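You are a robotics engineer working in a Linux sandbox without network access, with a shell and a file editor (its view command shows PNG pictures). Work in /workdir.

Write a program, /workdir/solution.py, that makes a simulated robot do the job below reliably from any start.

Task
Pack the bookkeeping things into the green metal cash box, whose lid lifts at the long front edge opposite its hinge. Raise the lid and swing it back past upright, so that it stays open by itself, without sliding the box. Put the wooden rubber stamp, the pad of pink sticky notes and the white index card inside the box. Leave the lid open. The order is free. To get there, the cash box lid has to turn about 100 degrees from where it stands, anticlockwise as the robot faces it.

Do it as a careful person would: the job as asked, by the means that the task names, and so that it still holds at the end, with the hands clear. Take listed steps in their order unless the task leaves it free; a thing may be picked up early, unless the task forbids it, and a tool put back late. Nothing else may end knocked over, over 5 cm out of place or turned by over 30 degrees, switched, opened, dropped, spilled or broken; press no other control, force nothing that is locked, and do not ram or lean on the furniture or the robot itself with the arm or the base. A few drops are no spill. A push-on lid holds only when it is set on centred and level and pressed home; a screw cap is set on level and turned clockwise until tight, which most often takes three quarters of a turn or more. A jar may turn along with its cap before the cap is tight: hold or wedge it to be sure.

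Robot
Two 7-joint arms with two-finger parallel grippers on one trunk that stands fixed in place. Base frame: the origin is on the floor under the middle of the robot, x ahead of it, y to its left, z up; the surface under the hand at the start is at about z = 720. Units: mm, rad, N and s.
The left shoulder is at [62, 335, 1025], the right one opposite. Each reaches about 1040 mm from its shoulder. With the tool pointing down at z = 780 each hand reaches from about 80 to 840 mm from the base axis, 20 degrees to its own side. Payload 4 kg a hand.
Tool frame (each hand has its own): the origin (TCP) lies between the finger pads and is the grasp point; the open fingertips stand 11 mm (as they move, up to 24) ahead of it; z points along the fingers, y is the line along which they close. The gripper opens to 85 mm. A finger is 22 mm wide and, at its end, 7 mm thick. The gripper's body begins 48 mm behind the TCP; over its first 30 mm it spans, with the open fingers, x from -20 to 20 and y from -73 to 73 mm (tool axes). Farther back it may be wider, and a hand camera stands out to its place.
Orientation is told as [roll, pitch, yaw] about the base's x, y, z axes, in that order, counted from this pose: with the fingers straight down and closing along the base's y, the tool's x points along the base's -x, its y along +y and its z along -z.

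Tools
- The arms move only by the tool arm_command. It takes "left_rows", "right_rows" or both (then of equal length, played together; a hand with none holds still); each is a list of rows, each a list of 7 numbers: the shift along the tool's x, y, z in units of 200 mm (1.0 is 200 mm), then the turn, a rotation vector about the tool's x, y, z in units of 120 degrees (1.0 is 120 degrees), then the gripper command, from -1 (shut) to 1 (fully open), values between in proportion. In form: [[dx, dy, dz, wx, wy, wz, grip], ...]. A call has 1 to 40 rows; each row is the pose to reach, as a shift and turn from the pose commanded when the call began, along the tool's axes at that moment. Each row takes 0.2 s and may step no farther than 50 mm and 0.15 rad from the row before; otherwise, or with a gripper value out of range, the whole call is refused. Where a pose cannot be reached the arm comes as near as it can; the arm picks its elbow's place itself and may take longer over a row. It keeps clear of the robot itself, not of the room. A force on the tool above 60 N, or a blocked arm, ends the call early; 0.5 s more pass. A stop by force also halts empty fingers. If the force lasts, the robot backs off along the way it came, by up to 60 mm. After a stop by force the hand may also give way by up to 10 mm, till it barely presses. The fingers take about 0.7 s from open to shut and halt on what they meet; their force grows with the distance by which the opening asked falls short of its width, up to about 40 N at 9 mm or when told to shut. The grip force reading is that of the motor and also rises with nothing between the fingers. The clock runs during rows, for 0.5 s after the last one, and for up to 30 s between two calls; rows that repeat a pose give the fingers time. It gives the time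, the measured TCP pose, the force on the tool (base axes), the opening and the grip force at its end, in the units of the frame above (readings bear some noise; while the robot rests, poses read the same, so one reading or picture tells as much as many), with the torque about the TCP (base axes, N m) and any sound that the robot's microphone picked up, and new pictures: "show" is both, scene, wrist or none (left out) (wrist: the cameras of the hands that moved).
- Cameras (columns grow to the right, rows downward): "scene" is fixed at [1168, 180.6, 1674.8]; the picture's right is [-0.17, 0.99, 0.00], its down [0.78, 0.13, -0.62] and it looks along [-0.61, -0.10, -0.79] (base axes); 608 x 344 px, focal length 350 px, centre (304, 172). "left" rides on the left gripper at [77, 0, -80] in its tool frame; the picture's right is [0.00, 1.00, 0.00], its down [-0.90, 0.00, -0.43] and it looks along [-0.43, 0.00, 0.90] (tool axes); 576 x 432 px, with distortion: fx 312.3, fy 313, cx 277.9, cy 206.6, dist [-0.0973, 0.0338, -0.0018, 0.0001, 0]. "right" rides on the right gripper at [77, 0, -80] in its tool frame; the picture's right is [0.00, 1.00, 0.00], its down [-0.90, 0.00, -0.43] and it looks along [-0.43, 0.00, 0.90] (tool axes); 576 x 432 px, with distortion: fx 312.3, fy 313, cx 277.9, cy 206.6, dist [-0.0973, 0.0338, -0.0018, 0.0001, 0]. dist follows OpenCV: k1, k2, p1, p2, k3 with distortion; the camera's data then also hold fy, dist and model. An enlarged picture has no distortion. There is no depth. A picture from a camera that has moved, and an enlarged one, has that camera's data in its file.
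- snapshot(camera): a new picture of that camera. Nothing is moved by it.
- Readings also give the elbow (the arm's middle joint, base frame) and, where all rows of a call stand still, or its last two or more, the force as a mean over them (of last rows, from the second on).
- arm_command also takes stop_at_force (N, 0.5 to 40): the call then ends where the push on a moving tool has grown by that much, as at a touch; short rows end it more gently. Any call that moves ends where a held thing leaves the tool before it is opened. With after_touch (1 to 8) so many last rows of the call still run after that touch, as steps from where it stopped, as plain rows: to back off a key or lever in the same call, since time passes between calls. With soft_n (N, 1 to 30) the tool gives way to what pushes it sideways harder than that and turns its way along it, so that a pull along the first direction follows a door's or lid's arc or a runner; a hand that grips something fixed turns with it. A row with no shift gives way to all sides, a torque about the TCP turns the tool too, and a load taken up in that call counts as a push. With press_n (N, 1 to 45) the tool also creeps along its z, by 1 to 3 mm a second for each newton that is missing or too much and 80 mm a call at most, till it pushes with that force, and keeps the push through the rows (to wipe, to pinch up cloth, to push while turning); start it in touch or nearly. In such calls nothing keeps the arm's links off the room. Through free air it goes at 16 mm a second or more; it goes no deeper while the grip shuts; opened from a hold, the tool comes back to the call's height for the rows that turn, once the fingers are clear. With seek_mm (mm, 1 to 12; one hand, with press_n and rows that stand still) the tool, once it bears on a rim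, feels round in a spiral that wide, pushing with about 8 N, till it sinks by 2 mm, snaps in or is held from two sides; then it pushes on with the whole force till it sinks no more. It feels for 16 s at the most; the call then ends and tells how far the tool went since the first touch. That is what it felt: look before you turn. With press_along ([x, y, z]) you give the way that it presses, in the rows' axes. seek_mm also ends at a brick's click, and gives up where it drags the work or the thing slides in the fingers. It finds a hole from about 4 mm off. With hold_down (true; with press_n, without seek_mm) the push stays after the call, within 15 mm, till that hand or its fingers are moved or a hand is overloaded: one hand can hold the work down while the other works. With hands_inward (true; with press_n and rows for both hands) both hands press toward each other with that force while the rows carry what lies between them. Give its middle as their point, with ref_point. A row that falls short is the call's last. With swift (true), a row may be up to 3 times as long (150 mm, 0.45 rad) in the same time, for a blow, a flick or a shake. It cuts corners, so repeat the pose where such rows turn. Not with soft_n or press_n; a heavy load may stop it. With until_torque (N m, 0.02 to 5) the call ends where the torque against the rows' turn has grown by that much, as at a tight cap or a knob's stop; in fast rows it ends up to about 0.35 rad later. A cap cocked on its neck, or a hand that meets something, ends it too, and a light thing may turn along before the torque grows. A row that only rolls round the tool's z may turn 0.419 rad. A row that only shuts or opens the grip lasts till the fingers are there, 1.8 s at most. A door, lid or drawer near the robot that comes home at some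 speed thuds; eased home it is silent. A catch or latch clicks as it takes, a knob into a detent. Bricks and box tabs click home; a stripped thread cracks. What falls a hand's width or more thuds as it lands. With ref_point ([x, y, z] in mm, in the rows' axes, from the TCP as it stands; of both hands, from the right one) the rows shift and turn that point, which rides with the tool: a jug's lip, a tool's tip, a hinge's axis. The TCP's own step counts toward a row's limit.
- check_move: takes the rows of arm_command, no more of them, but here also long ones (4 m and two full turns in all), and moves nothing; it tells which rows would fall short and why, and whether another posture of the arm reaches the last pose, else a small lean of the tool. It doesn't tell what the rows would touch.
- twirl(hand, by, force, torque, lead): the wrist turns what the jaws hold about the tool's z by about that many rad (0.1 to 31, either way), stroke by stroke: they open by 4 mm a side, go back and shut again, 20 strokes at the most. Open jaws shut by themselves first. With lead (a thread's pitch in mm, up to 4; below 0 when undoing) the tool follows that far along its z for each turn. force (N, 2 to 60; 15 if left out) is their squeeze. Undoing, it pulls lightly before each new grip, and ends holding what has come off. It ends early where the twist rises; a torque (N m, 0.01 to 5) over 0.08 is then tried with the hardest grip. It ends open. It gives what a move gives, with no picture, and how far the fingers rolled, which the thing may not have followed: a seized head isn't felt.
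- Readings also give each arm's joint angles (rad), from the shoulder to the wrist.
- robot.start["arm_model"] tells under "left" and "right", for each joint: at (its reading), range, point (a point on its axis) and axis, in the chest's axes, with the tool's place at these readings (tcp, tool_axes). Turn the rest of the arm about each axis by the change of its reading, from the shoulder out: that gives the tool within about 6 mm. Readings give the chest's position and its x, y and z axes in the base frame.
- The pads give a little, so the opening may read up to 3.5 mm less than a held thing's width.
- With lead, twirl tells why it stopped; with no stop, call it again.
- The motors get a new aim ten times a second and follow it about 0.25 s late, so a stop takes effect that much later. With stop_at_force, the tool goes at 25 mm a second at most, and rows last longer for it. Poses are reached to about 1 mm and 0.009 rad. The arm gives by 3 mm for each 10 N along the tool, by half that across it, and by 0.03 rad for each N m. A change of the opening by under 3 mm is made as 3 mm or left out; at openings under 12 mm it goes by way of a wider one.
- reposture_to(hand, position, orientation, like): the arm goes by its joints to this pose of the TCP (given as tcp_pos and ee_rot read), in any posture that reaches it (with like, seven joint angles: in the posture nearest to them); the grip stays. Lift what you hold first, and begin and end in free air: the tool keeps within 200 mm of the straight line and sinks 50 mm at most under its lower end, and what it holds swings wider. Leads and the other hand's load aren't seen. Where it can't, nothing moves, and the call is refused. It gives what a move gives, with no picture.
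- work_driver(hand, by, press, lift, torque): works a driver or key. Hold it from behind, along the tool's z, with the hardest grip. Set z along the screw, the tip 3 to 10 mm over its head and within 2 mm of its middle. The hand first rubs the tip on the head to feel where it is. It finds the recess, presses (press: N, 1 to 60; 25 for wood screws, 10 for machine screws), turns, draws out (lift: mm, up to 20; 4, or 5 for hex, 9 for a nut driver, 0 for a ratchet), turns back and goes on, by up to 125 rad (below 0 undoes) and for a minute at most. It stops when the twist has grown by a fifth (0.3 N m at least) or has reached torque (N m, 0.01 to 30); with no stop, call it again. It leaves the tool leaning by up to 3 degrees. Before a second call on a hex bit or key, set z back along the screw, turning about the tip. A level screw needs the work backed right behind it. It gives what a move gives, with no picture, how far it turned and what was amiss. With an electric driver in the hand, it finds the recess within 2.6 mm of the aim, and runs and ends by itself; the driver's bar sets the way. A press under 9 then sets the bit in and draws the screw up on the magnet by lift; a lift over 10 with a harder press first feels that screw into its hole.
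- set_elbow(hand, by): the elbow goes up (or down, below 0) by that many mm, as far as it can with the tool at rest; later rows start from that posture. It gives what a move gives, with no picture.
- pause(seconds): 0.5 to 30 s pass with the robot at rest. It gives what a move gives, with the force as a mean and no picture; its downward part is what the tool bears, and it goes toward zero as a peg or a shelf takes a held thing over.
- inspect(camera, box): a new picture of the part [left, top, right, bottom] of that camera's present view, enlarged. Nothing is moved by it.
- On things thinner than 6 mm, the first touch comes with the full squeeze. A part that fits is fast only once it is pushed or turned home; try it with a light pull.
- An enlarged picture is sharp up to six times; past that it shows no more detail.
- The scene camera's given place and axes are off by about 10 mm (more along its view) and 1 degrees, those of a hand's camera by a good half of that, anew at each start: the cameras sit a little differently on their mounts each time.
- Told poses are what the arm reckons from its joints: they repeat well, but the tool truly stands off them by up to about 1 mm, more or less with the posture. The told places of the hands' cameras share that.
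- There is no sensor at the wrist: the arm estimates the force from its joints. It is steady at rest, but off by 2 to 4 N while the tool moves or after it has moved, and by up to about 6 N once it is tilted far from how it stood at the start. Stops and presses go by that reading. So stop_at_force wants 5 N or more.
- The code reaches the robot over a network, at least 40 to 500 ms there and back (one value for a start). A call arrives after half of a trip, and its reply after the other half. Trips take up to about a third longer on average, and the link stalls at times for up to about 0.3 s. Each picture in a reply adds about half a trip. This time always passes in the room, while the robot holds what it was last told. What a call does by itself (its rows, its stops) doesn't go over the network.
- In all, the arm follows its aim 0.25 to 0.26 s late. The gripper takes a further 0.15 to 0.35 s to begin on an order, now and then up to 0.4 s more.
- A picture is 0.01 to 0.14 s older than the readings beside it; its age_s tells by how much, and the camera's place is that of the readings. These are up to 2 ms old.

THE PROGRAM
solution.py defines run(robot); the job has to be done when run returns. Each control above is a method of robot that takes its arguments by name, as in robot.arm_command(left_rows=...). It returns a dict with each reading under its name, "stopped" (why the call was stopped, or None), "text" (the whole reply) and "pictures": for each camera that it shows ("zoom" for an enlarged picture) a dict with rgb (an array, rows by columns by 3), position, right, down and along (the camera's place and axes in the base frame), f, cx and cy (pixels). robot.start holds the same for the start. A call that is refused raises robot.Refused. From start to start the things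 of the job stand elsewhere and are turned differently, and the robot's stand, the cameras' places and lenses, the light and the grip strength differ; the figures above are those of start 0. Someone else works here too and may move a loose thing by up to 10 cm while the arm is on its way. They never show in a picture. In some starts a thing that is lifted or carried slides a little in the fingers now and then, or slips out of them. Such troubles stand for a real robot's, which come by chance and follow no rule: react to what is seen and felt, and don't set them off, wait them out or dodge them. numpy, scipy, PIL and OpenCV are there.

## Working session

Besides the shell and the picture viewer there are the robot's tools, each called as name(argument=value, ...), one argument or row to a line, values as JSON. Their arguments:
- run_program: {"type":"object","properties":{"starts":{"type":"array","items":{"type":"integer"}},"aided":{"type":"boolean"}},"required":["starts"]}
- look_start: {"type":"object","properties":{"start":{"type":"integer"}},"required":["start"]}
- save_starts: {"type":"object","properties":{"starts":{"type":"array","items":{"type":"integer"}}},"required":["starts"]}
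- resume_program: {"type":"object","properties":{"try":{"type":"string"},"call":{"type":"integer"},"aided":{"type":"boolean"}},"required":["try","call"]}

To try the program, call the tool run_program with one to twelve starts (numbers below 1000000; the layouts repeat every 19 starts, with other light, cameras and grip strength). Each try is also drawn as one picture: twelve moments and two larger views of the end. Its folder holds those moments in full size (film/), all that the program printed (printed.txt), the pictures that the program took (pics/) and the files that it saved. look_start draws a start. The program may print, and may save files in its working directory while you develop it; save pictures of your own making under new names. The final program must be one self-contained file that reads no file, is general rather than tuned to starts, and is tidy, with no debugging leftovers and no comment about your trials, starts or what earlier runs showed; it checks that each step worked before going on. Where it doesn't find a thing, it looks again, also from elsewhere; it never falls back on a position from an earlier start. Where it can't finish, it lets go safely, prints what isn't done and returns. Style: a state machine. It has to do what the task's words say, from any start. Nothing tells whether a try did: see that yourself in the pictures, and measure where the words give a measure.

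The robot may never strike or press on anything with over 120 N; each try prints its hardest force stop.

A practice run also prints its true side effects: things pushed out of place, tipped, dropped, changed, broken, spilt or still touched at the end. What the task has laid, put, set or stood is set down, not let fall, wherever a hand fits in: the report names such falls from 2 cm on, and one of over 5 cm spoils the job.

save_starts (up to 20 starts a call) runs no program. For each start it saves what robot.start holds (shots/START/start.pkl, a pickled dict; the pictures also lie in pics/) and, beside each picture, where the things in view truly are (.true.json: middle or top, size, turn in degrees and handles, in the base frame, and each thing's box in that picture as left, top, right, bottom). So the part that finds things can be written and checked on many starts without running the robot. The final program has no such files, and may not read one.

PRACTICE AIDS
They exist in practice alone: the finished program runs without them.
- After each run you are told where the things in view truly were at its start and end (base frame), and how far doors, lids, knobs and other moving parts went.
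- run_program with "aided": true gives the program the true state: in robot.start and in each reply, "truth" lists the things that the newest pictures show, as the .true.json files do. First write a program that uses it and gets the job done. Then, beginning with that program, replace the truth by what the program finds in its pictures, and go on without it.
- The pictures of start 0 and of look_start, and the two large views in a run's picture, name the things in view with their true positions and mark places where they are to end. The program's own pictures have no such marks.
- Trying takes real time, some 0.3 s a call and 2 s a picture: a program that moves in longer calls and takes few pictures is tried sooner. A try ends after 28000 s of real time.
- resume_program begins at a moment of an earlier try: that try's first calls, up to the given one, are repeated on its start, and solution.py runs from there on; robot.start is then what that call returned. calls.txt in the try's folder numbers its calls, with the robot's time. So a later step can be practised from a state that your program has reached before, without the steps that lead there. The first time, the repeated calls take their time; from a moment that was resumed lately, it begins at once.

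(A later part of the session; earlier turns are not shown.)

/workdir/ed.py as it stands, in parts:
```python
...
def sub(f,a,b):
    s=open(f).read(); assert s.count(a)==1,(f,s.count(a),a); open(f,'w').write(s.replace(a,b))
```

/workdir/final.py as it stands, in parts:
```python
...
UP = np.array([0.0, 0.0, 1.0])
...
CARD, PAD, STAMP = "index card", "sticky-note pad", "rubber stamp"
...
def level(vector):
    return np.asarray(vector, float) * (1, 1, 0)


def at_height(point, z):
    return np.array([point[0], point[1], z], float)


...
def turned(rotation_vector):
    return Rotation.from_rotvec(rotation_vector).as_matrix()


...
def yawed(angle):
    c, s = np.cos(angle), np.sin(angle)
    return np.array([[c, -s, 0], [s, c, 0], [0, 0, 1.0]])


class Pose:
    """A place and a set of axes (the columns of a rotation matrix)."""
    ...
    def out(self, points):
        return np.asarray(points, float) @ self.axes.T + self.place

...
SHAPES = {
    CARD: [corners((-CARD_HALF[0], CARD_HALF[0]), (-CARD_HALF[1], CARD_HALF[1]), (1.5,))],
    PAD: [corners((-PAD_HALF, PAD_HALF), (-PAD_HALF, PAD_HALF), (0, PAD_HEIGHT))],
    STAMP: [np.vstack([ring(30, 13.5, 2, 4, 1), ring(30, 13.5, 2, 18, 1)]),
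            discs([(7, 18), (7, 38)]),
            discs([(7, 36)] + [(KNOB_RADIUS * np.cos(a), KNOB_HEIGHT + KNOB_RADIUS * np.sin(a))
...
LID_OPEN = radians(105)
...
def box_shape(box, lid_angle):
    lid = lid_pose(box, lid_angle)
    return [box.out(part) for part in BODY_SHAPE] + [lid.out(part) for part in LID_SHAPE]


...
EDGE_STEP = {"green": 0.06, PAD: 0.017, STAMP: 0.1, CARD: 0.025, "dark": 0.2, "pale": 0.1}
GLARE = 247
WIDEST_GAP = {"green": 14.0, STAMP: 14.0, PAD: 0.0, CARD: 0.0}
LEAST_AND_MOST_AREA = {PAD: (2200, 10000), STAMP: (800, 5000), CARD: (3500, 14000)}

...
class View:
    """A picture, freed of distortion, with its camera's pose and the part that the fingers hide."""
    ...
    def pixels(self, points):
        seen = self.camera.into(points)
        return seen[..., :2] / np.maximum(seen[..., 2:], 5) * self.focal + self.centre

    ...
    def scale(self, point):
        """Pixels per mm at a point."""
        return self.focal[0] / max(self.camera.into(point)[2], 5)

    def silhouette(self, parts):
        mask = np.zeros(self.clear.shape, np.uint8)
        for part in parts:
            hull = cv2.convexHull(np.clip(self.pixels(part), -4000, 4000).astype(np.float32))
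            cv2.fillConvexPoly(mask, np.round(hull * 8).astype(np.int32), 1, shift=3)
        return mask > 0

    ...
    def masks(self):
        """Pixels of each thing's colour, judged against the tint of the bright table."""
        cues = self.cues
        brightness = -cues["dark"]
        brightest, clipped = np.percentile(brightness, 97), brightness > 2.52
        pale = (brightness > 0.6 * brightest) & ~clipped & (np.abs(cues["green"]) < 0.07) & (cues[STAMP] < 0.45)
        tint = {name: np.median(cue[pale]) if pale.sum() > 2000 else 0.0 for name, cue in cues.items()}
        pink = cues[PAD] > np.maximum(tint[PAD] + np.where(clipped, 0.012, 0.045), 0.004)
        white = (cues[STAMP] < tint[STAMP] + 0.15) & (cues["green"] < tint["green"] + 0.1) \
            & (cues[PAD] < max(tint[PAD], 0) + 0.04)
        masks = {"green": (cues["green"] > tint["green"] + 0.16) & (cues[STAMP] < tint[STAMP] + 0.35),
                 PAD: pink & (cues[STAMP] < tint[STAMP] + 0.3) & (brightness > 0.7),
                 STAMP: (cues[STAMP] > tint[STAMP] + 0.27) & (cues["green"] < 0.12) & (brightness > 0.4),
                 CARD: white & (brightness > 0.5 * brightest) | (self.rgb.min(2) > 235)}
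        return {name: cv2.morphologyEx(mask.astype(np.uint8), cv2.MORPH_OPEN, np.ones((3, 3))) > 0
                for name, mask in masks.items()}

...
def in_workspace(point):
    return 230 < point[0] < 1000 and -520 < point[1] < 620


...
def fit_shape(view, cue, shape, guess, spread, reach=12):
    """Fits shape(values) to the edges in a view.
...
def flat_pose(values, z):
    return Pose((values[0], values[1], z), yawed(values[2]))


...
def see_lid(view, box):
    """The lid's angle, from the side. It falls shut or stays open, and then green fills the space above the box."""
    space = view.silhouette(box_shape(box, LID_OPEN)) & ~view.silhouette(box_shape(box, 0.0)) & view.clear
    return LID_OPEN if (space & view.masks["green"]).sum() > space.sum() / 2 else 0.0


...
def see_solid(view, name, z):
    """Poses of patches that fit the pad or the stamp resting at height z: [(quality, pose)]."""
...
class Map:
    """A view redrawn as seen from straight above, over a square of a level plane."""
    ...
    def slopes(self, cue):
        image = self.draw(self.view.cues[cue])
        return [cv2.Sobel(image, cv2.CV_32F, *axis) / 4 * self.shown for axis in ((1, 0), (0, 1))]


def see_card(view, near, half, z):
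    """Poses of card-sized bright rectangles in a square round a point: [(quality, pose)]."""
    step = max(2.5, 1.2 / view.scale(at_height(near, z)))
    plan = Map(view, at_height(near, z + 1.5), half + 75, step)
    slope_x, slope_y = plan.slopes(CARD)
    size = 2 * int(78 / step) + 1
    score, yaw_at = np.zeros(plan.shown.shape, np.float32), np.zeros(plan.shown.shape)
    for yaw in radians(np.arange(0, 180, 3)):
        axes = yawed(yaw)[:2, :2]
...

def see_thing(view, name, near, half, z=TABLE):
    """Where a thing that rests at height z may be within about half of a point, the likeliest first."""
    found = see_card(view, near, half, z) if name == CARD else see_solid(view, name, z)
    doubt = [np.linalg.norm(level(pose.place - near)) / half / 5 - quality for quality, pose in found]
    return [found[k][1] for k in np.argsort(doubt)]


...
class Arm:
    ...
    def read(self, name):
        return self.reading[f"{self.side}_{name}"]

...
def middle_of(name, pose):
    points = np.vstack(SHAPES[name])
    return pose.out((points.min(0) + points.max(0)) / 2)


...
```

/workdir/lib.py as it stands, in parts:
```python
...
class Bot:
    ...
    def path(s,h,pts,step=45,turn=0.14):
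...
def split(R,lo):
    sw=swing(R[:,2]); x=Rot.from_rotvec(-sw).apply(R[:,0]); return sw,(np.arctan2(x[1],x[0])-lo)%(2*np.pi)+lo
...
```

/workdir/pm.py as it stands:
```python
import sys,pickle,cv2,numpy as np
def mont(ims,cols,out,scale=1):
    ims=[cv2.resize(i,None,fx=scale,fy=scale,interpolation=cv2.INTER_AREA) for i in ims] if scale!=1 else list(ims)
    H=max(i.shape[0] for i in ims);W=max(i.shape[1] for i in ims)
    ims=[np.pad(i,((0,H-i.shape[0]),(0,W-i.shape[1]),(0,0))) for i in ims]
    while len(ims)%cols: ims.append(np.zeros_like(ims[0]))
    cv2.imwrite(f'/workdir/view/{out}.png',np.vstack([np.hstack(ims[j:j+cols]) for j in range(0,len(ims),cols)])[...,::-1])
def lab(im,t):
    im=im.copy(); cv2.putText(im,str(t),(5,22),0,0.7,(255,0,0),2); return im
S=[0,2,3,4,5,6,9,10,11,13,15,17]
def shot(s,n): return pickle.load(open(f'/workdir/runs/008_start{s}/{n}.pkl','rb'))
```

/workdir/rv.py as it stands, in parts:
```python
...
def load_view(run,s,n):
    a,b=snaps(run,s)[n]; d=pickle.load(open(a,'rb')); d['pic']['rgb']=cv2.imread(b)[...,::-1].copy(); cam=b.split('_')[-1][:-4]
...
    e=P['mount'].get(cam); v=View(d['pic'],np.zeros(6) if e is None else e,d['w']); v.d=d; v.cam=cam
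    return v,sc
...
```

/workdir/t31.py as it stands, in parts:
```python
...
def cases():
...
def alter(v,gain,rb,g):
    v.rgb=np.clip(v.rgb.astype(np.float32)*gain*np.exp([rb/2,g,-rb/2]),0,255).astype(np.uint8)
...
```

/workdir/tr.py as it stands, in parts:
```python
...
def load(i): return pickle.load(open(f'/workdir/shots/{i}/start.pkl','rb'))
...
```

```bash
cd /workdir && cat off.py ed.py rv.py t31.py t29.py; ls; ls runs* | head -50
```

```text
from rv import *
class R:
    def __init__(s,n): s.start=pickle.load(open(f'/workdir/shots/{n%19}/start.pkl','rb'))
def arm_at(s,pose=None):
    a=Arm(R(s),'left')
    if pose is not None:
        a.reading=dict(a.reading); a.reading['left_tcp_pos']=pose.place; a.reading['left_ee_rot']=Rotation.from_matrix(pose.axes@FINGERS_DOWN).as_euler('xyz')
    return a
def show(p): return np.r_[p.place,np.degrees(yaw_of(p))]
V,A,P,J,B,D='src/p2_vision.py','src/p3_arm.py','src/p4_plans.py','src/p5_job.py','src/p1_base.py','src/dev.py'
def sub(f,a,b):
    s=open(f).read(); assert s.count(a)==1,(f,s.count(a),a); open(f,'w').write(s.replace(a,b))
import glob,os,pickle,time,sys
exec(''.join(open(f'/workdir/src/{n}.py').read()+'\n' for n in('p1_base','p2_vision','p3_arm','p4_plans')))
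from pm import mont,lab
np.set_printoptions(precision=1,suppress=True,linewidth=220)
def snaps(run,s):
    d=f'/workdir/runs/{run}_start{s}'
    pk=sorted(glob.glob(d+'/v*.pkl'),key=lambda f:int(os.path.basename(f)[1:-4])); pn=sorted((f for f in glob.glob(d+'/pics/*.png') if not os.path.basename(f).startswith('000')),key=lambda f:int(os.path.basename(f).split('_')[0]))
    return {int(os.path.basename(a)[1:-4]):(a,b) for a,b in zip(pk,pn)}
def load_view(run,s,n):
    a,b=snaps(run,s)[n]; d=pickle.load(open(a,'rb')); d['pic']['rgb']=cv2.imread(b)[...,::-1].copy(); cam=b.split('_')[-1][:-4]
    P=d['P']; P['thing']=P['thing'] and P['thing'].replace('sticky notes',PAD); f=lambda p:None if p is None else Pose(*p)
    sc=Scene(f(P['box']),P['lid'],f(P['edge']),{k.replace('sticky notes',PAD):f(v) for k,v in P['things'].items()})
    e=P['mount'].get(cam); v=View(d['pic'],np.zeros(6) if e is None else e,d['w']); v.d=d; v.cam=cam
    return v,sc
def draw(v,parts,im=None,col=(255,0,0)):
    im=v.rgb.copy() if im is None else im
    w,n=outline(v,parts)
    for p in w@v.pixels(np.vstack(parts)): cv2.circle(im,tuple(np.round(p).astype(int).tolist()),1,col,-1)
    return im
if __name__=='__main__' and sys.argv[0].endswith('rv.py'):
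    cols=int(sys.argv[1]); ims=[]
    for a in sys.argv[2:]:
        run,s,ns=a.split(':')
        for n in ns.split(','): ims.append(lab(load_view(run,s,int(n))[0].rgb,f'{s}#{n}'))
    mont(ims,cols,'a',min(1,1800/cols/576))
# detection rates on run views and start pictures, with made-up casts and gains
from off import *
import re,json
from multiprocessing import Pool
NM={'rubber sta':STAMP,'sticky not':PAD,'index card':CARD}
def cases():
    C=[]
    for d in sorted(glob.glob('/workdir/runs/03[1-9]_start*')+glob.glob('/workdir/runs/04*_start*')):
        run,s=re.match(r'.*/(\d+)_start(\d+)',d).groups()
        if not os.path.exists(d+'/log.txt'): continue
        L=open(d+'/log.txt').read().split('\n'); seen=Counter()
        for i,l in enumerate(L):
            m=re.match(r'  #(\d+) snap left',l)
            if not m or not L[i+1].strip().startswith(('see_solid','see_card')): continue
            name=CARD if 'see_card' in L[i+1] else PAD if 'sticky' in L[i+1] else STAMP
            for k,c,y,t in re.findall(r"\('([a-z ]+)', \[(.*?)\], (-?[\d.]+), (\d+)\)",l):
                c=np.array([float(x) for x in c.split(',')])
                if NM.get(k)==name and t=='0' and c[2] in(721,725,759) and not(name==CARD and c[2]==725):
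                    seen[name]+=1
                    if seen[name]<=(2 if s not in('61','68') else 8): C.append((run,s,int(m[1]),name,c,float(y)))
    return C
def alter(v,gain,rb,g):
    v.rgb=np.clip(v.rgb.astype(np.float32)*gain*np.exp([rb/2,g,-rb/2]),0,255).astype(np.uint8)
VAR=[(1,0,0),(1,0.12,0.05),(1,-0.1,-0.03),(0.8,0,0.06),(1.2,0,0),(1.2,0.1,0.04),(1.4,0,0)]
def f(c):
    run,s,n,name,cen,yaw=c; out=[]
    pose=Pose(at_height(cen,720),yawed(radians(yaw)))
    for var in VAR:
        v,sc=load_view(run,s,n)
        sil=v.silhouette([pose.out(p) for p in SHAPES[name]]); px=v.pixels(pose.out(np.vstack(SHAPES[name])))
        if not v.shows(px).mean()>0.9: return None
        if s in('61','68') and var!=VAR[0]: out.append(np.nan); continue
        alter(v,*var); r=see_thing(v,name,pose.place+(10,-10,0),110)
        out.append(np.linalg.norm(level(r[0].place-pose.place))+100*(r[0].axes[2,2]<0.9) if r else -1)
    return out
if __name__=='__main__':
    C=[c for c in cases() if len(sys.argv)<2 or c[3][:3] in sys.argv[1]]; R=Pool(2).map(f,C)
    for name in (PAD,STAMP,CARD):
        X=np.array([r for c,r in zip(C,R) if r and c[3]==name])
        if not len(X): continue
        print(name,len(X),'missed',(X<0).sum(0),'wrong',(X>6).sum(0),'p90',np.nanpercentile(np.where(X<0,np.nan,X),90,axis=0))
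        print('  ',[(c[1],c[2],[k for k,x in enumerate(r) if x<0 or x>6]) for c,r in zip(C,R) if r and c[3]==name and any(x<0 or x>6 for x in r[:5])][:25])
from off import *
import re
for d in sorted(glob.glob('/workdir/runs/03[1-9]_start*')+glob.glob('/workdir/runs/02[0-29]_start*')):
    run,s=re.match(r'.*/(\d+)_start(\d+)',d).groups()
    L=open(d+'/log.txt').read().split('\n')
    for i,l in enumerate(L):
        if 'track_held_card' in l and re.match(r'  #(\d+)',L[i-1]):
            n=int(re.match(r'  #(\d+)',L[i-1])[1]); v,sc=load_view(run,s,n)
            left=Pose(*v.d['P']['left']); card0=left*Pose(*v.d['P']['grip'])
            v.hide([left.out(part) for part in finger_shape(0)], 4)
            tr=re.search(r"'index card', \[(.*?)\]",L[i-1]); tr=np.array([float(x) for x in tr[1].split(',')]) if tr else np.full(3,np.nan)
            out=[]
            for cue,off in ((CARD,(0,0,0)),('pale',(0,0,0)),('pale',(8,-8,0.15)),('pale',(-10,6,-0.25))):
                card=card0*flat_pose(off,0)
                shape=lambda values:[(card * flat_pose(values, 0)).out(SHAPES[CARD][0])]
                vals,sup,vis=fit_shape(v, cue, shape, (0, 0, 0), (15, 15, 0.3), 20)
                out.append(f'{np.linalg.norm(card0.into((card*flat_pose(vals,0)).place)[:2]-card0.into(tr)[:2]):.1f} {sup:.2f} {vis:.2f} |')
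            print(s,f'{np.linalg.norm(card0.into(tr)[:2]):.1f} |',*out)
__pycache__
ba.py
build.sh
cal.pkl
cam.py
e1.py
e2.py
e3.py
e4.py
e5.py
e6.py
e7.py
e8.py
ed.py
evp.py
final.py
fm.py
kin.py
lg.py
lg.sh
lib.py
m.py
mont.py
off.py
pics
pm.py
runs
rv.py
shots
sm.py
solution.py
src
src_bak1
start0
t1.py
t10.py
t11.py
t12.py
t13.py
t14.py
t15.py
t16.py
t17.py
t18.py
t19.py
t2.py
t20.py
t21.py
t22.py
t23.py
t24.py
t25.py
t26.py
t27.py
t28.py
t29.py
t3.py
t30.py
t31.py
t4.py
t5.py
t6.py
t7.py
t8.py
t9.py
tr.py
tv.py
view
002_start0
003_start1
004_start0
005_start0
006_start1
007_start1
008_start0
008_start10
008_start11
008_start13
008_start15
008_start17
008_start2
008_start3
008_start4
008_start5
008_start6
008_start9
009_start0
010_start0
011_start0
012_start0
012_start1
012_start2
013_start10
013_start2
013_start3
013_start4
013_start5
013_start6
013_start7
013_start8
013_start9
014_start12
014_start18
014_start2
015_start0
016_start3
017_start2
017_start4
017_start5
017_start6
017_start7
017_start8
018_start11
018_start12
018_start13
018_start14
018_start7
018_start9
```

```bash
cd /workdir && python3 - <<'E'
from ed import *
sub('t31.py', r"""r"\('([a-z ]+)', \[(.*?)\], (-?[\d.]+), (\d+)\)",l)""", r"""r"\('([a-z ]+)', \[([^\]]*)\], (-?[\d.]+), (\d+)\)",l)""")
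E
nproc; grep -m2 'snap left' runs/032_start61/log.txt; time python3 t31.py
```

```text
2
  #9 snap left [('cash box l', [553.0, -154.0, 796.0], -0.0, None), ('rubber sta', [712.0, 234.0, 759.0], -169.0, 0), ('sticky not', [549.0, 141.0, 725.0], 33.0, 0), ('index card', [841.0, 306.0, 721.0], -110.0, 0), ('cash box', [555.0, -152.0, 746.0], -45.0, 0)]
  #12 snap left [('cash box l', [553.0, -154.0, 796.0], -0.0, None), ('rubber sta', [712.0, 234.0, 759.0], -169.0, 0), ('sticky not', [549.0, 141.0, 725.0], 33.0, 0), ('index card', [841.0, 306.0, 721.0], -110.0, 0), ('cash box', [555.0, -152.0, 746.0], -45.0, 0)]
sticky-note pad 54 missed [ 3  7  3 13  4 15 30] wrong [0 0 0 0 0 0 0] p90 [2.1 1.9 2.2 1.8 2.1 1.8 1.8]
   [('46', 35, [4, 5, 6]), ('51', 28, [3, 6]), ('51', 31, [1, 6]), ('52', 32, [1, 3, 6]), ('52', 35, [3, 5, 6]), ('53', 37, [1, 3, 5, 6]), ('53', 40, [1, 3]), ('54', 74, [2, 5, 6]), ('56', 58, [1, 3]), ('56', 61, [3]), ('60', 40, [3, 5, 6]), ('61', 51, [0]), ('61', 58, [0]), ('63', 13, [0, 1, 2, 3, 4, 5, 6]), ('63', 16, [1, 2, 3, 4, 5, 6]), ('64', 36, [4, 5, 6]), ('66', 15, [3, 5, 6]), ('66', 37, [3, 5, 6]), ('69', 34, [3, 6])]
rubber stamp 52 missed [ 5 20  0 22  2 17  9] wrong [0 0 0 0 0 0 0] p90 [1.9 1.7 1.9 1.8 2.  1.8 1.9]
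   [('49', 31, [1, 3]), ('49', 34, [1, 3, 5]), ('51', 142, [1, 3, 5]), ('51', 145, [1, 3, 5]), ('52', 14, [1, 3, 5, 6]), ('52', 177, [1, 3, 5]), ('53', 14, [1, 3, 5]), ('53', 139, [1, 3, 5]), ('55', 30, [1, 3, 5, 6]), ('56', 28, [1, 3]), ('56', 31, [1, 3]), ('57', 130, [1, 3]), ('57', 134, [1, 3]), ('58', 133, [3]), ('58', 136, [3]), ('59', 29, [3]), ('59', 32, [1, 3]), ('60', 137, [1, 3, 5]), ('60', 140, [1, 3, 5]), ('63', 130, [1, 3, 4, 5, 6]), ('63', 133, [1, 3, 4, 5, 6]), ('68', 27, [0]), ('68', 31, [0]), ('68', 34, [0]), ('68', 42, [0])]
index card 45 missed [0 4 0 0 0 0 8] wrong [0 0 0 0 0 0 1] p90 [2.1 2.6 2.5 2.5 2.4 2.4 3. ]
   [('51', 18, [1]), ('51', 95, [1]), ('56', 17, [1]), ('56', 126, [1])]
real	3m56.703s
user	7m32.744s
sys	0m3.199s
```

```bash
cd /workdir && python3 rv.py 3 032:61:12,51,58 032:63:13,16 032:68:27 && python3 - <<'E'
from off import *
for run,s,n in (('032',61,51),('032',61,58),('032',63,13),('032',63,16)):
    v,sc=load_view(run,s,n)
    import re
    l=[x for x in open(f'runs/{run}_start{s}/log.txt') if x.startswith(f'  #{n} snap')][0]
    c=np.array([float(x) for x in re.search(r"'sticky not', \[(.*?)\]",l)[1].split(',')])
    p=v.pixels(c+(0,0,5)).astype(int); print(s,n,p,v.rgb[p[1]-3:p[1]+3,p[0]-3:p[0]+3].mean((0,1)),np.median(v.rgb[v.clear],0))
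E
```

```text
61 51 [277 194] [254.5 254.8 254.6] [253. 249. 239.]
61 58 [275 172] [254.3 230.8 254.1] [246. 236. 232.]
63 13 [282 122] [254.6 254.4 254.4] [230. 203. 170.]
63 16 [136 138] [254.4 250.2 253.6] [120. 108.  78.]
```

View /workdir/view/a.png

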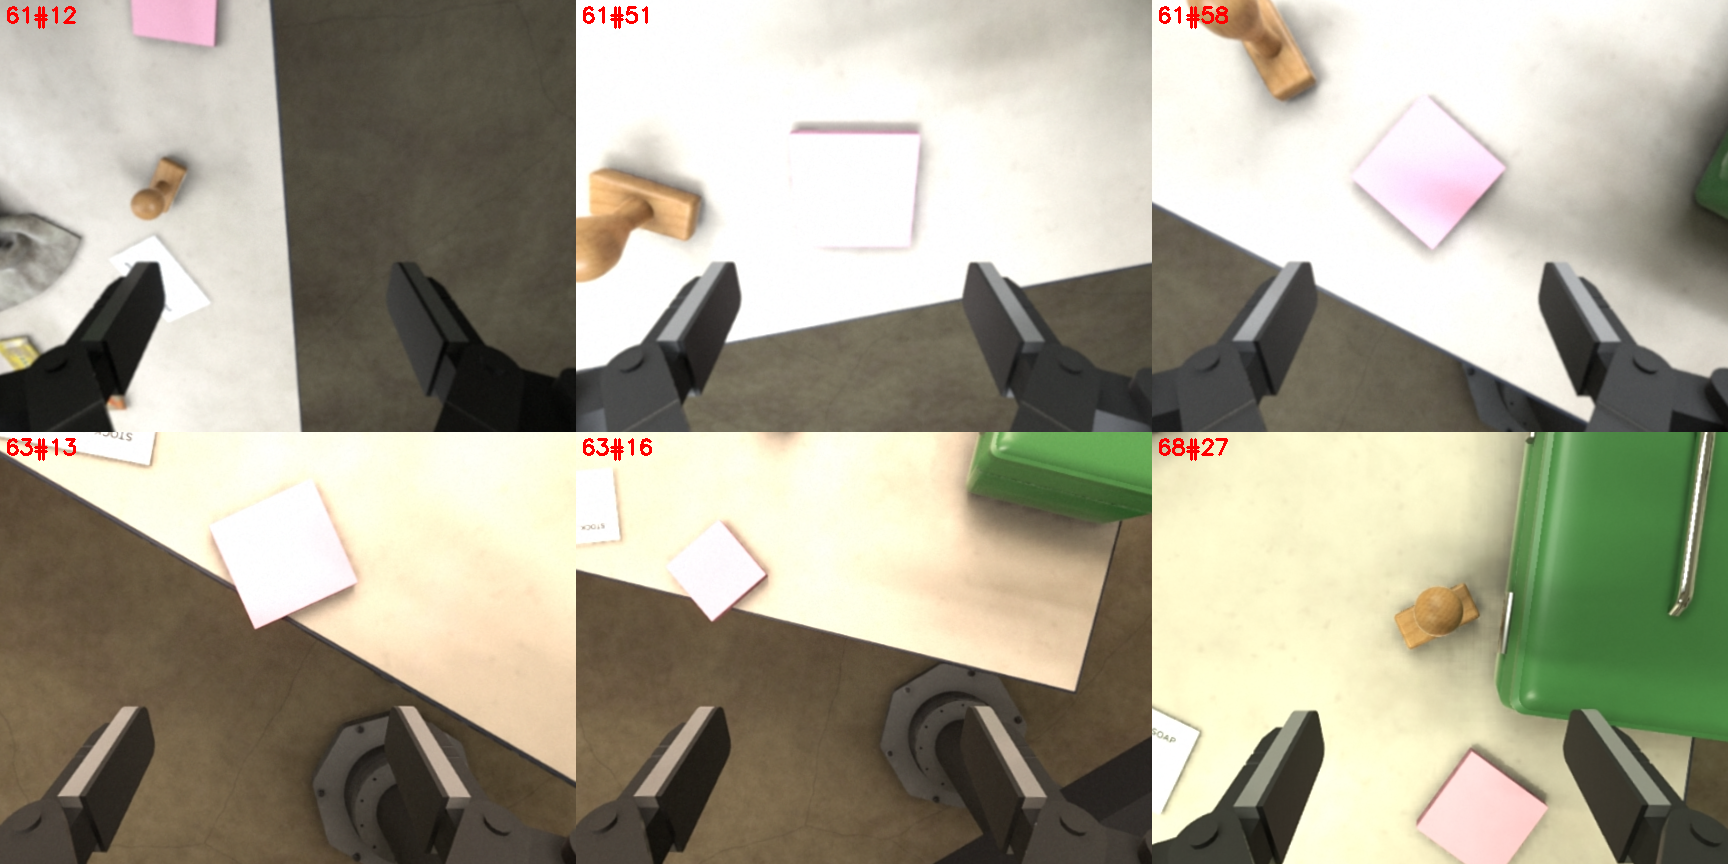

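```bash
cd /workdir && cat > t32.py <<'E'
# slides of held things: truth against the grip estimate
from off import *
import re
NM={STAMP:'rubber sta',PAD:'sticky not',CARD:'index card'}
rows=[]
for d in sorted(glob.glob('/workdir/runs/0[2-9][0-9]_start*')):
    run,s=re.match(r'.*/(\d+)_start(\d+)',d).groups()
    if int(run)<int(sys.argv[1]) or not os.path.exists(d+'/log.txt'): continue
    for l in open(d+'/log.txt'):
        m=re.match(r'  #(\d+) snap',l)
        if not m: continue
        f=f'{d}/v{int(m[1]):03d}.pkl'
        if not os.path.exists(f): continue
        P=pickle.load(open(f,'rb'))['P']
        if P.get('grip') is None: continue
        name=P['thing'].replace('sticky notes',PAD); t=re.search(r"'%s', \[([^\]]*)\], (-?[\d.]+), (\d+)"%NM[name],l)
        if not t: continue
        left=Pose(*P['left']); c=np.array([float(x) for x in t[1].split(',')])
        e=left.axes.T@(c-middle_of(name,left*Pose(*P['grip'])))
        rows.append((name,run,s,int(m[1]),e,int(t[3])))
for name in NM:
    R=[r for r in rows if r[0]==name]; print(name,len(R))
    for r in R:
        if np.linalg.norm(r[4])>4.5: print('  ',*r[1:])
E
python3 t32.py 20; python3 lg.py 032 69 2>/dev/null | grep -n "STATE\|TROUBLE" | tail -30 | cut -c1-200
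```

```text
rubber stamp 71
   032 69 133 [-12.2  -0.4  14. ] 0
   032 69 139 [-13.2   5.8  17.3] 18
   032 69 140 [-13.2   5.8  17.3] 18
   032 69 147 [-14.3   5.7  16.9] 17
   032 69 148 [-14.3   5.7  16.9] 17
   032 69 155 [-14.7   5.8  17.5] 16
   032 69 156 [-14.7   5.8  17.5] 16
sticky-note pad 58
   031 48 104 [-0.2  0.   5.9] 0
   032 67 152 [-0.2  0.3  5.1] 0
index card 112
   020 26 130 [ 0.6 -0.   4.9] 50
   020 28 101 [-0.8  0.4  5.2] 62
   020 28 105 [-1.6 -0.2  5. ] 44
   026 8 152 [ 3.2 -0.2  3.9] 61
   026 8 156 [ 3.1 -0.6  4.1] 44
   032 67 202 [ 1.2 -0.7  4.9] 59
   032 67 205 [ 1.8 -1.4  5. ] 40
   032 69 102 [5.2 0.8 4.1] 50
235:TROUBLE grasp there is no room to take the stamp
236:STATE recover stamp 
240:STATE locate stamp 
243:STATE grasp stamp 
244:TROUBLE grasp there is no room to take the stamp
245:STATE recover stamp 
249:STATE locate stamp 
252:STATE grasp stamp 
253:TROUBLE grasp there is no room to take the stamp
254:STATE recover stamp 
258:STATE locate stamp 
261:STATE grasp stamp 
262:TROUBLE grasp there is no room to take the stamp
263:STATE recover stamp 
267:STATE locate stamp 
270:STATE grasp stamp 
271:TROUBLE grasp there is no room to take the stamp
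272:STATE recover stamp 
276:STATE locate stamp 
279:STATE grasp stamp 
280:TROUBLE grasp there is no room to take the stamp
281:STATE recover stamp 
285:STATE locate stamp 
288:STATE grasp stamp 
289:TROUBLE grasp there is no room to take the stamp
290:STATE recover stamp 
294:STATE review stamp 
302:STATE review stamp 
311:STATE finish stamp 
312:STATE report stamp 
```

```bash
cd /workdir && python3 lg.py 032 69 112 160 s | cut -c1-260
```

```text
STATE check card 
 #115 snap left  T:card [508,-258,732],140,7
 see_card [(0.71,[507.6,-260.3,724,142 ],1.0)]
STATE locate stamp 
 #118 snap left 
 see_solid stamp [(0.98,[576.8,-6.1,720,19.1],1.0)]
STATE grasp stamp 
 #121 snap left 
 see_solid stamp [(0.95,[577.6,-6.9,720,18.5],1.0)]
 #124 snap left 
 see_solid stamp [(0.95,[575.7,-8.2,720,-161.6],1.0)]
 #127 arm_ l n=8 stop_at [574.4,-5.9,787.6] F [0.4,-1.4,0.3] w 60.0 0.1
STATE set_down stamp 
 carry stamp len 370 z 57.0 57.0 53.0 inside 79.0 twist [-67 -131.] cpu 0.9
 #133 snap right  T:stamp [359,-95,759],-45,0
 track_box (0.97,[485.2,-220.6,720,45.6],105.0)
 carry stamp len 194 z 57.0 107.0 72.0 inside 115.0 twist [-131 -131.] cpu 0.7
TROUBLE set_down the left arm fell short
STATE recover stamp 
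 #139 snap right  T:lid [606,-158,854],105,None T:stamp [405,-192,795],-41,18 T:pad [528,-235,729],146,0 T:card [562,-296,732],150,7 T:box [533,-266,746],-34,0
 track_box (0.74,[491.4,-235.3,720,55.4],105.0)
STATE set_down stamp 
 #140 snap right 
 track_box (0.72,[487.6,-233.1,720,55.9],105.0)
 carry stamp len 25 z 96.0 96.0 72.0 inside 223.0 twist [-131 -131.] cpu 0.0
 #144 arm_ l n=4 stop_at [409.4,-199.8,814.5] F [-1.6,1.3,1.4] w 29.6 21.8 stopped in row 4 (left hand): the force on the tool changed by as much as was asked; the commanded pose now lies on the rows line,as far along as the tool got
TROUBLE set_down the stamp met something on its way down
STATE recover stamp 
 #147 snap right  T:lid [606,-159,854],105,None T:stamp [406,-191,795],-40,17 T:card [563,-297,732],151,7 T:box [533,-267,746],-34,0
 track_box (0.73,[489.7,-234.4,720,55.7],105.0)
STATE set_down stamp 
 #148 snap right  T:pad [528,-236,729],146,0
 track_box (0.7,[484.1,-229.9,720,55.1],105.0)
 carry stamp len 25 z 96.0 96.0 72.0 inside 223.0 twist [-131 -131.] cpu 0.0
 #152 arm_ l n=4 stop_at [408.6,-199.8,814.2] F [-1.1,1,1.9] w 29.1 21.6 stopped in row 4 (left hand): the force on the tool changed by as much as was asked; the commanded pose now lies on the rows line,as far along as the tool got
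TROUBLE set_down the stamp met something on its way down
STATE recover stamp 
 #155 snap right  T:stamp [405,-191,794],-39,16 T:box [534,-267,746],-34,0
 track_box (0.72,[487.2,-232.5,720,55.3],105.0)
STATE set_down stamp 
 #156 snap right 
 track_box (0.73,[489.9,-234.2,720,55.4],105.0)
 carry stamp len 24 z 96.0 96.0 72.0 inside 222.0 twist [-131 -131.] cpu 0.0
 #159 arm_ l n=4 stop_at [408.8,-200.2,814.1] F [-0.7,0.6,0.8] w 28.8 21.8 stopped in row 4 (left hand): the force on the tool changed by as much as was asked; the commanded pose now lies on the rows line,as far along as the tool got
TROUBLE set_down the stamp met something on its way down
STATE recover stamp 
STATE put_back stamp 
 carry stamp len 483 z 67.0 108.0 108.0 inside 99.0 twist [-131 -68.] cpu 0.6
```

```bash
cd /workdir && python3 - <<'E'
from ed import *
# ---- tint
sub(V,'''GLARE = 247
''','''GLARE = 247
USUAL_TINT = {"green": 0.02, PAD: -0.02, STAMP: 0.15}
''')
sub(V,'''        pale = (brightness > 0.6 * brightest) & ~clipped & (np.abs(cues["green"]) < 0.07) & (cues[STAMP] < 0.45)
        tint = {name: np.median(cue[pale]) if pale.sum() > 2000 else 0.0 for name, cue in cues.items()}
        pink = cues[PAD] > np.maximum(tint[PAD] + np.where(clipped, 0.012, 0.045), 0.004)
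''','''        pale = (brightness > 0.6 * brightest) & ~clipped & (np.abs(cues["green"] - 0.05) < 0.1) & (cues[STAMP] < 0.5)
        tint = {name: np.median(cues[name][pale]) if pale.sum() > 2000 else usual for name, usual in USUAL_TINT.items()}
        pink = cues[PAD] > np.where(brightness > 2.4, max(tint[PAD] + 0.012, 0.004), tint[PAD] + 0.045)
''')
sub(V,'''(cues[STAMP] > tint[STAMP] + 0.27) & (cues["green"] < 0.12) & (brightness > 0.4),''','''(cues[STAMP] > tint[STAMP] + 0.27) & (cues["green"] < tint["green"] + 0.12) & (brightness > 0.4),''')
E
cat > t33.py <<'E'
# cue values on things and table, from true poses, over run views
from t31 import *
def g(c):
    run,s,n,name,cen,yaw=c
    pose=Pose(at_height(cen,720),yawed(radians(yaw)))
    v,sc=load_view(run,s,n)
    sil=cv2.erode((v.silhouette([pose.out(p) for p in SHAPES[name]])&v.clear).astype(np.uint8),np.ones((13,13)))>0
    if sil.sum()<300: return None
    cues=v.cues; b=-cues['dark']; br=np.percentile(b,97); pale=(b>0.6*br)&(b<=2.52)&(np.abs(cues['green']-0.05)<0.1)&(cues[STAMP]<0.5)
    if pale.sum()<2000: return None
    t={k:np.median(cues[k][pale]) for k in('green',PAD,STAMP)}
    return [*[x for k in t for x in np.percentile(cues[k][sil]-t[k],(5,50,95))],*t.values(),np.median(b[sil])]
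if __name__=='__main__':
    np.set_printoptions(precision=3)
    C=cases(); R=Pool(2).map(g,C)
    for name in (PAD,STAMP,CARD):
        X=np.array([r for c,r in zip(C,R) if r and c[3]==name]); print(name,len(X),'green x3, pad x3, stamp x3, tint x3, bright'); print(np.percentile(X,(0,5,50,95,100),axis=0))
E
python3 t33.py
```

```text
sticky-note pad 55 green x3, pad x3, stamp x3, tint x3, bright
[[-0.219 -0.212 -0.204  0.014  0.015  0.016 -0.29  -0.287 -0.283 -0.    -0.079  0.057  2.01 ]
 [-0.214 -0.207 -0.199  0.022  0.032  0.042 -0.13  -0.084 -0.065  0.008 -0.057  0.064  2.081]
 [-0.202 -0.176 -0.156  0.128  0.148  0.168 -0.008  0.035  0.073  0.023 -0.023  0.18   2.469]
 [-0.067 -0.046 -0.028  0.181  0.194  0.203  0.064  0.08   0.106  0.057 -0.008  0.227  2.548]
 [-0.017 -0.015 -0.014  0.197  0.205  0.214  0.072  0.089  0.12   0.079  0.     0.29   2.549]]
rubber stamp 54 green x3, pad x3, stamp x3, tint x3, bright
[[-0.008  0.025  0.059 -0.093 -0.06  -0.028  0.275  0.456  0.581  0.    -0.08   0.057  1.392]
 [ 0.004  0.032  0.06  -0.08  -0.054 -0.027  0.301  0.485  0.588  0.008 -0.078  0.084  1.465]
 [ 0.021  0.047  0.067 -0.067 -0.047 -0.021  0.413  0.539  0.62   0.026 -0.026  0.183  1.798]
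 [ 0.027  0.054  0.08  -0.06  -0.032 -0.004  0.439  0.565  0.652  0.078 -0.008  0.232  2.348]
 [ 0.028  0.06   0.093 -0.059 -0.025  0.008  0.459  0.592  0.693  0.08  -0.     0.282  2.517]]
index card 56 green x3, pad x3, stamp x3, tint x3, bright
[[-0.08  -0.078 -0.045 -0.016 -0.004  0.005 -0.285 -0.283 -0.245  0.001 -0.08   0.053  1.924]
 [-0.079 -0.077 -0.021 -0.009  0.003  0.009 -0.214 -0.205 -0.145  0.008 -0.079  0.055  2.148]
 [-0.018 -0.013 -0.006  0.005  0.013  0.018 -0.164 -0.13  -0.086  0.025 -0.025  0.177  2.498]
 [-0.011 -0.005  0.009  0.021  0.077  0.079 -0.119 -0.072 -0.055  0.079 -0.008  0.229  2.548]
 [-0.007  0.004  0.016  0.045  0.078  0.08  -0.097 -0.061 -0.054  0.08  -0.001  0.283  2.549]]
```

```bash
cd /workdir && python3 - <<'E'
from ed import *
sub(V,'''        pink = cues[PAD] > np.where(brightness > 2.4, max(tint[PAD] + 0.012, 0.004), tint[PAD] + 0.045)
''','''        pink = (cues[PAD] > tint[PAD] + np.where(clipped, 0.012, 0.045)) & ((cues[PAD] > 0.004) | (brightness < 2.3))
''')
sub(V,'''        masks = {"green": (cues["green"] > tint["green"] + 0.16) & (cues[STAMP] < tint[STAMP] + 0.35),
''','''        green = cues["green"] - tint["green"]
        masks = {"green": (green > 0.16) & (cues[STAMP] < tint[STAMP] + 0.35),
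''')
sub(V,'''(cues["green"] < tint["green"] + 0.12) & (brightness > 0.4),''','''(green < 0.12) & (brightness > 0.4),''')
s=open(V).read()
a=s.index('def see_card('); b=s.index('def see_thing(')
new='''def find_rectangles(plan, step, half):
    """Places and yaws at which a map shows the edges of a bright rectangle, the clearest first."""
    slope_x, slope_y = plan.slopes(CARD)
    size = 2 * int(np.hypot(*half) / step) + 3
    score, yaw_at = np.zeros(plan.shown.shape, np.float32), np.zeros(plan.shown.shape)
    for yaw in radians(np.arange(0, 180, 3)):
        axes = yawed(yaw)[:2, :2]
        total = 0
        for axis in (0, 1):
            across, along = (slope_x * axes[0, k] + slope_y * axes[1, k] for k in (axis, 1 - axis))
            for sign in (-1, 1):
                edge = np.clip((-sign * across - np.abs(along)) / 0.05, 0, 1).astype(np.float32)
                ends = [sign * half[axis] * axes[:, axis] + end * half[1 - axis] * axes[:, 1 - axis] for end in (-1, 1)]
                line = np.zeros((size, size), np.float32)
                cv2.line(line, *(tuple(np.round(end / step + size // 2).astype(int).tolist()) for end in ends), 1)
                total = total + cv2.filter2D(edge, -1, line / line.sum(), borderType=cv2.BORDER_CONSTANT)
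        yaw_at[total > score] = yaw
        score = np.maximum(score, total)
    while score.max() > 1:
        cell = np.unravel_index(score.argmax(), score.shape)
        yield (*plan.points[cell][:2], yaw_at[cell])
        score[np.linalg.norm(plan.points - plan.points[cell], axis=-1) < 30] = 0


def see_sheet(view, name, near, half, z):
    """Poses of bright rectangles round a point that fit the card, or the pad's blank top in glare: [(quality, pose)]."""
    top = SHAPES[name][0][SHAPES[name][0][:, 2] > 0]
    step = max(2.5, 1.2 / view.scale(at_height(near, z)))
    plan = Map(view, at_height(near, z + top[0, 2]), half + 75, step)
    found = []
    for guess in itertools.islice(find_rectangles(plan, step, top.max(0)[:2]), 3):
        values, support, visible = fit_shape(view, CARD, lambda v: [flat_pose(v, z).out(top)], guess, (10, 10, 0.1), 5)
        pose = flat_pose(values, z)
        face = view.silhouette([pose.out(top * (0.9, 0.88, 1))]) & view.clear
        coloured = (face & (view.masks[CARD] | view.masks[name])).sum() / max(face.sum(), 1)
        quality = min(support, visible + 0.1, coloured)
        if quality > 0.6 and in_workspace(pose.place) and (name == CARD or is_blank_glare(view, face)):
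            found.append((quality, pose))
    return sorted(found, key=lambda result: -result[0])


def is_blank_glare(view, face):
    """Whether a face is very bright and bears no writing."""
    brightness = view.rgb.max(2)
    strokes = cv2.morphologyEx(brightness, cv2.MORPH_BLACKHAT, np.ones((9, 9)))
    return np.median(brightness[face]) > GLARE and (strokes[face] > 15).mean() < 0.002


def track_held(view, name, hand, grip):
    """The grip on a thing that may have slid or turned between the fingers; or None."""
    def grip_at(values):
        return Pose(values[:3], turned([0, values[3], 0])) * grip

    def fit(sag):
        guess = (*(-sag * UP @ hand.axes * (1, 0, 1)), 0)
        return fit_shape(view, "pale" if name == CARD else name,
                         lambda values: [(hand * grip_at(values)).out(part) for part in SHAPES[name]],
                         guess, (15, 0.1 if name == CARD else 2, 15, 0.3), 20)

    values, support, visible = max(map(fit, (0, 12)), key=lambda result: result[1])
    return grip_at(values) if support > 0.6 and visible > 0.4 else None


'''
s=s[:a]+new+s[b:]
open(V,'w').write(s)
sub(V,'''    found = see_card(view, near, half, z) if name == CARD else see_solid(view, name, z)
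''','''    found = [] if name == CARD else see_solid(view, name, z)
    if name != STAMP and not found:
        found = see_sheet(view, name, near, half, z)
''')
sub(V,'''    """The lid's angle, from the side. It falls shut or stays open, and then green fills the space above the box."""
    space = view.silhouette(box_shape(box, LID_OPEN)) & ~view.silhouette(box_shape(box, 0.0)) & view.clear
    return LID_OPEN if (space & view.masks["green"]).sum() > space.sum() / 2 else 0.0
''','''    """The lid's angle, or None if the view is blocked. An open lid fills the space above the box with green."""
    space = view.silhouette(box_shape(box, LID_OPEN)) & ~view.silhouette(box_shape(box, 0.0))
    if view.clear[space].mean() < 0.25:
        return None
    return LID_OPEN if view.masks["green"][space & view.clear].mean() > 0.5 else 0.0
''')
sub('t31.py',"('see_solid','see_card')","('see_solid','see_card','see_sheet')")
sub('t31.py',"CARD if 'see_card' in L[i+1] else","CARD if 'see_card' in L[i+1] or 'see_sheet index' in L[i+1] else")
E
time python3 t31.py
```

```text
sticky-note pad 54 missed [0 0 1 1 0 1 2] wrong [0 0 0 0 0 0 0] p90 [2.  2.1 2.2 2.1 2.1 2.1 2.2]
   [('54', 74, [2]), ('63', 13, [3, 6])]
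rubber stamp 52 missed [0 0 0 0 2 3 6] wrong [0 0 0 0 0 0 0] p90 [2.  1.9 1.9 1.9 2.  2.  2. ]
   [('63', 130, [4, 5, 6]), ('63', 133, [4, 5, 6])]
index card 45 missed [0 0 0 0 0 0 8] wrong [0 0 0 0 0 0 1] p90 [2.1 2.5 2.5 2.5 2.4 2.4 3. ]
   []
real	4m26.115s
user	8m32.219s
sys	0m3.018s
```

```bash
cd /workdir && python3 -c "
import json;print(json.dumps(json.load(open(__import__('glob').glob('shots/1091/pics/*scene*.true.json')[0])))[:900])"; ls shots/1091 shots/1091/pics; cat > t34.py <<'E'
# false finds: the card taken for the pad in run views; anything wrong in the start pictures
from t31 import *
def f1(c):
    run,s,n,name,cen,yaw=c; out=[]
    for var in ((1,0,0),(1.2,0,0),(1.45,0,0)):
        v,sc=load_view(run,s,n); alter(v,*var)
        out.append(sum(np.linalg.norm(level(p.place-cen))<60 for q,p in see_sheet(v,PAD,cen,110,720)))
    return out
def f2(s):
    st=pickle.load(open(f'shots/{s}/start.pkl','rb')); T={}
    for f in glob.glob(f'shots/{s}/pics/*.true.json'):
        j=json.load(open(f)); j=j['things'] if isinstance(j,dict) else j
        for t in j:
            if t['name'][:10] in NM: T[NM[t['name'][:10]]]=np.array(t['centre'],float)
    v=View(st['pictures']['scene']); out=[]
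    for name in (PAD,STAMP,CARD):
        r=see_thing(v,name,at_height((680,130),720),330)[:2]
        d=[np.linalg.norm(level(p.place-T[name])) for p in r] if name in T else [np.nan]
        out.append((int(bool(d) and d[0]<50),sum(x>50 for x in d)))
    return out
if __name__=='__main__':
    C=[c for c in cases() if c[3]==CARD]; R=np.array(Pool(2).map(f1,C)); print('card as pad',R.sum(0),len(R),[(c[1],c[2]) for c,r in zip(C,R) if r.any()])
    S=sorted(int(x) for x in os.listdir('shots')); R=np.array(Pool(2).map(f2,S)); print(len(S),'first right',R[:,:,0].sum(0),'false',R[:,:,1].sum(0))
    for k in range(3): print([s for s,r in zip(S,R) if not r[k,0]],'| false',[s for s,r in zip(S,R) if r[k,1]])
E
time python3 t34.py
```

```text
{"time_s": 0.0, "things": [{"name": "cash box lid", "centre": [518.0, -189.0, 796.0], "handles": [[458.0, -249.0, 780.0]], "moves": "turns", "axis": [-0.71, 0.71, 0.0], "pivot": [581.0, -127.0, 774.0], "now": -0.0, "shut_open": [0.0, 105.0], "box": [187, 137, 267, 175]}, {"name": "rubber stamp", "centre": [658.0, 146.0, 759.0], "size": [62.0, 32.0, 78.0], "yaw": -120.0, "tilt": 0, "foot_top_z": [720.0, 798.0], "handles": [[658.0, 146.0, 781.0]], "box": [274, 210, 293, 240]}, {"name": "sticky notes", "centre": [561.0, 194.0, 725.0], "size": [76.0, 76.0, 10.0], "yaw": 113.0, "tilt": 0, "foot_top_z": [720.0, 730.0], "box": [301, 206, 331, 230]}, {"name": "index card", "centre": [763.0, 353.0, 721.0], "size": [127.0, 76.0, 2.0], "yaw": -150.0, "tilt": 0, "foot_top_z": [720.0, 722.0], "box": [312, 271, 348, 322]}, {"name": "cash box", "centre": [520.0, -187.0, 746.0], "size": [250.0, 168.0, 5
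shots/1091:
pics
start.pkl

shots/1091/pics:
000_left.json
000_left.png
000_left.true.json
000_right.json
000_right.png
000_right.true.json
000_scene.json
000_scene.png
000_scene.true.json
card as pad [0 0 0] 58 []
119 first right [116 116 117] false [ 3  4 34]
[2, 1081, 1083] | false [2, 1081, 1083]
[1019, 1057, 1081] | false [9, 1081, 1088, 1091]
[2, 1067] | false [2, 8, 9, 13, 14, 15, 1003, 1005, 1009, 1011, 1013, 1017, 1018, 1022, 1023, 1028, 1039, 1043, 1049, 1051, 1053, 1060, 1061, 1062, 1064, 1067, 1070, 1071, 1077, 1079, 1083, 1087, 1098]
real	3m13.084s
user	6m9.237s
sys	0m1.200s
```

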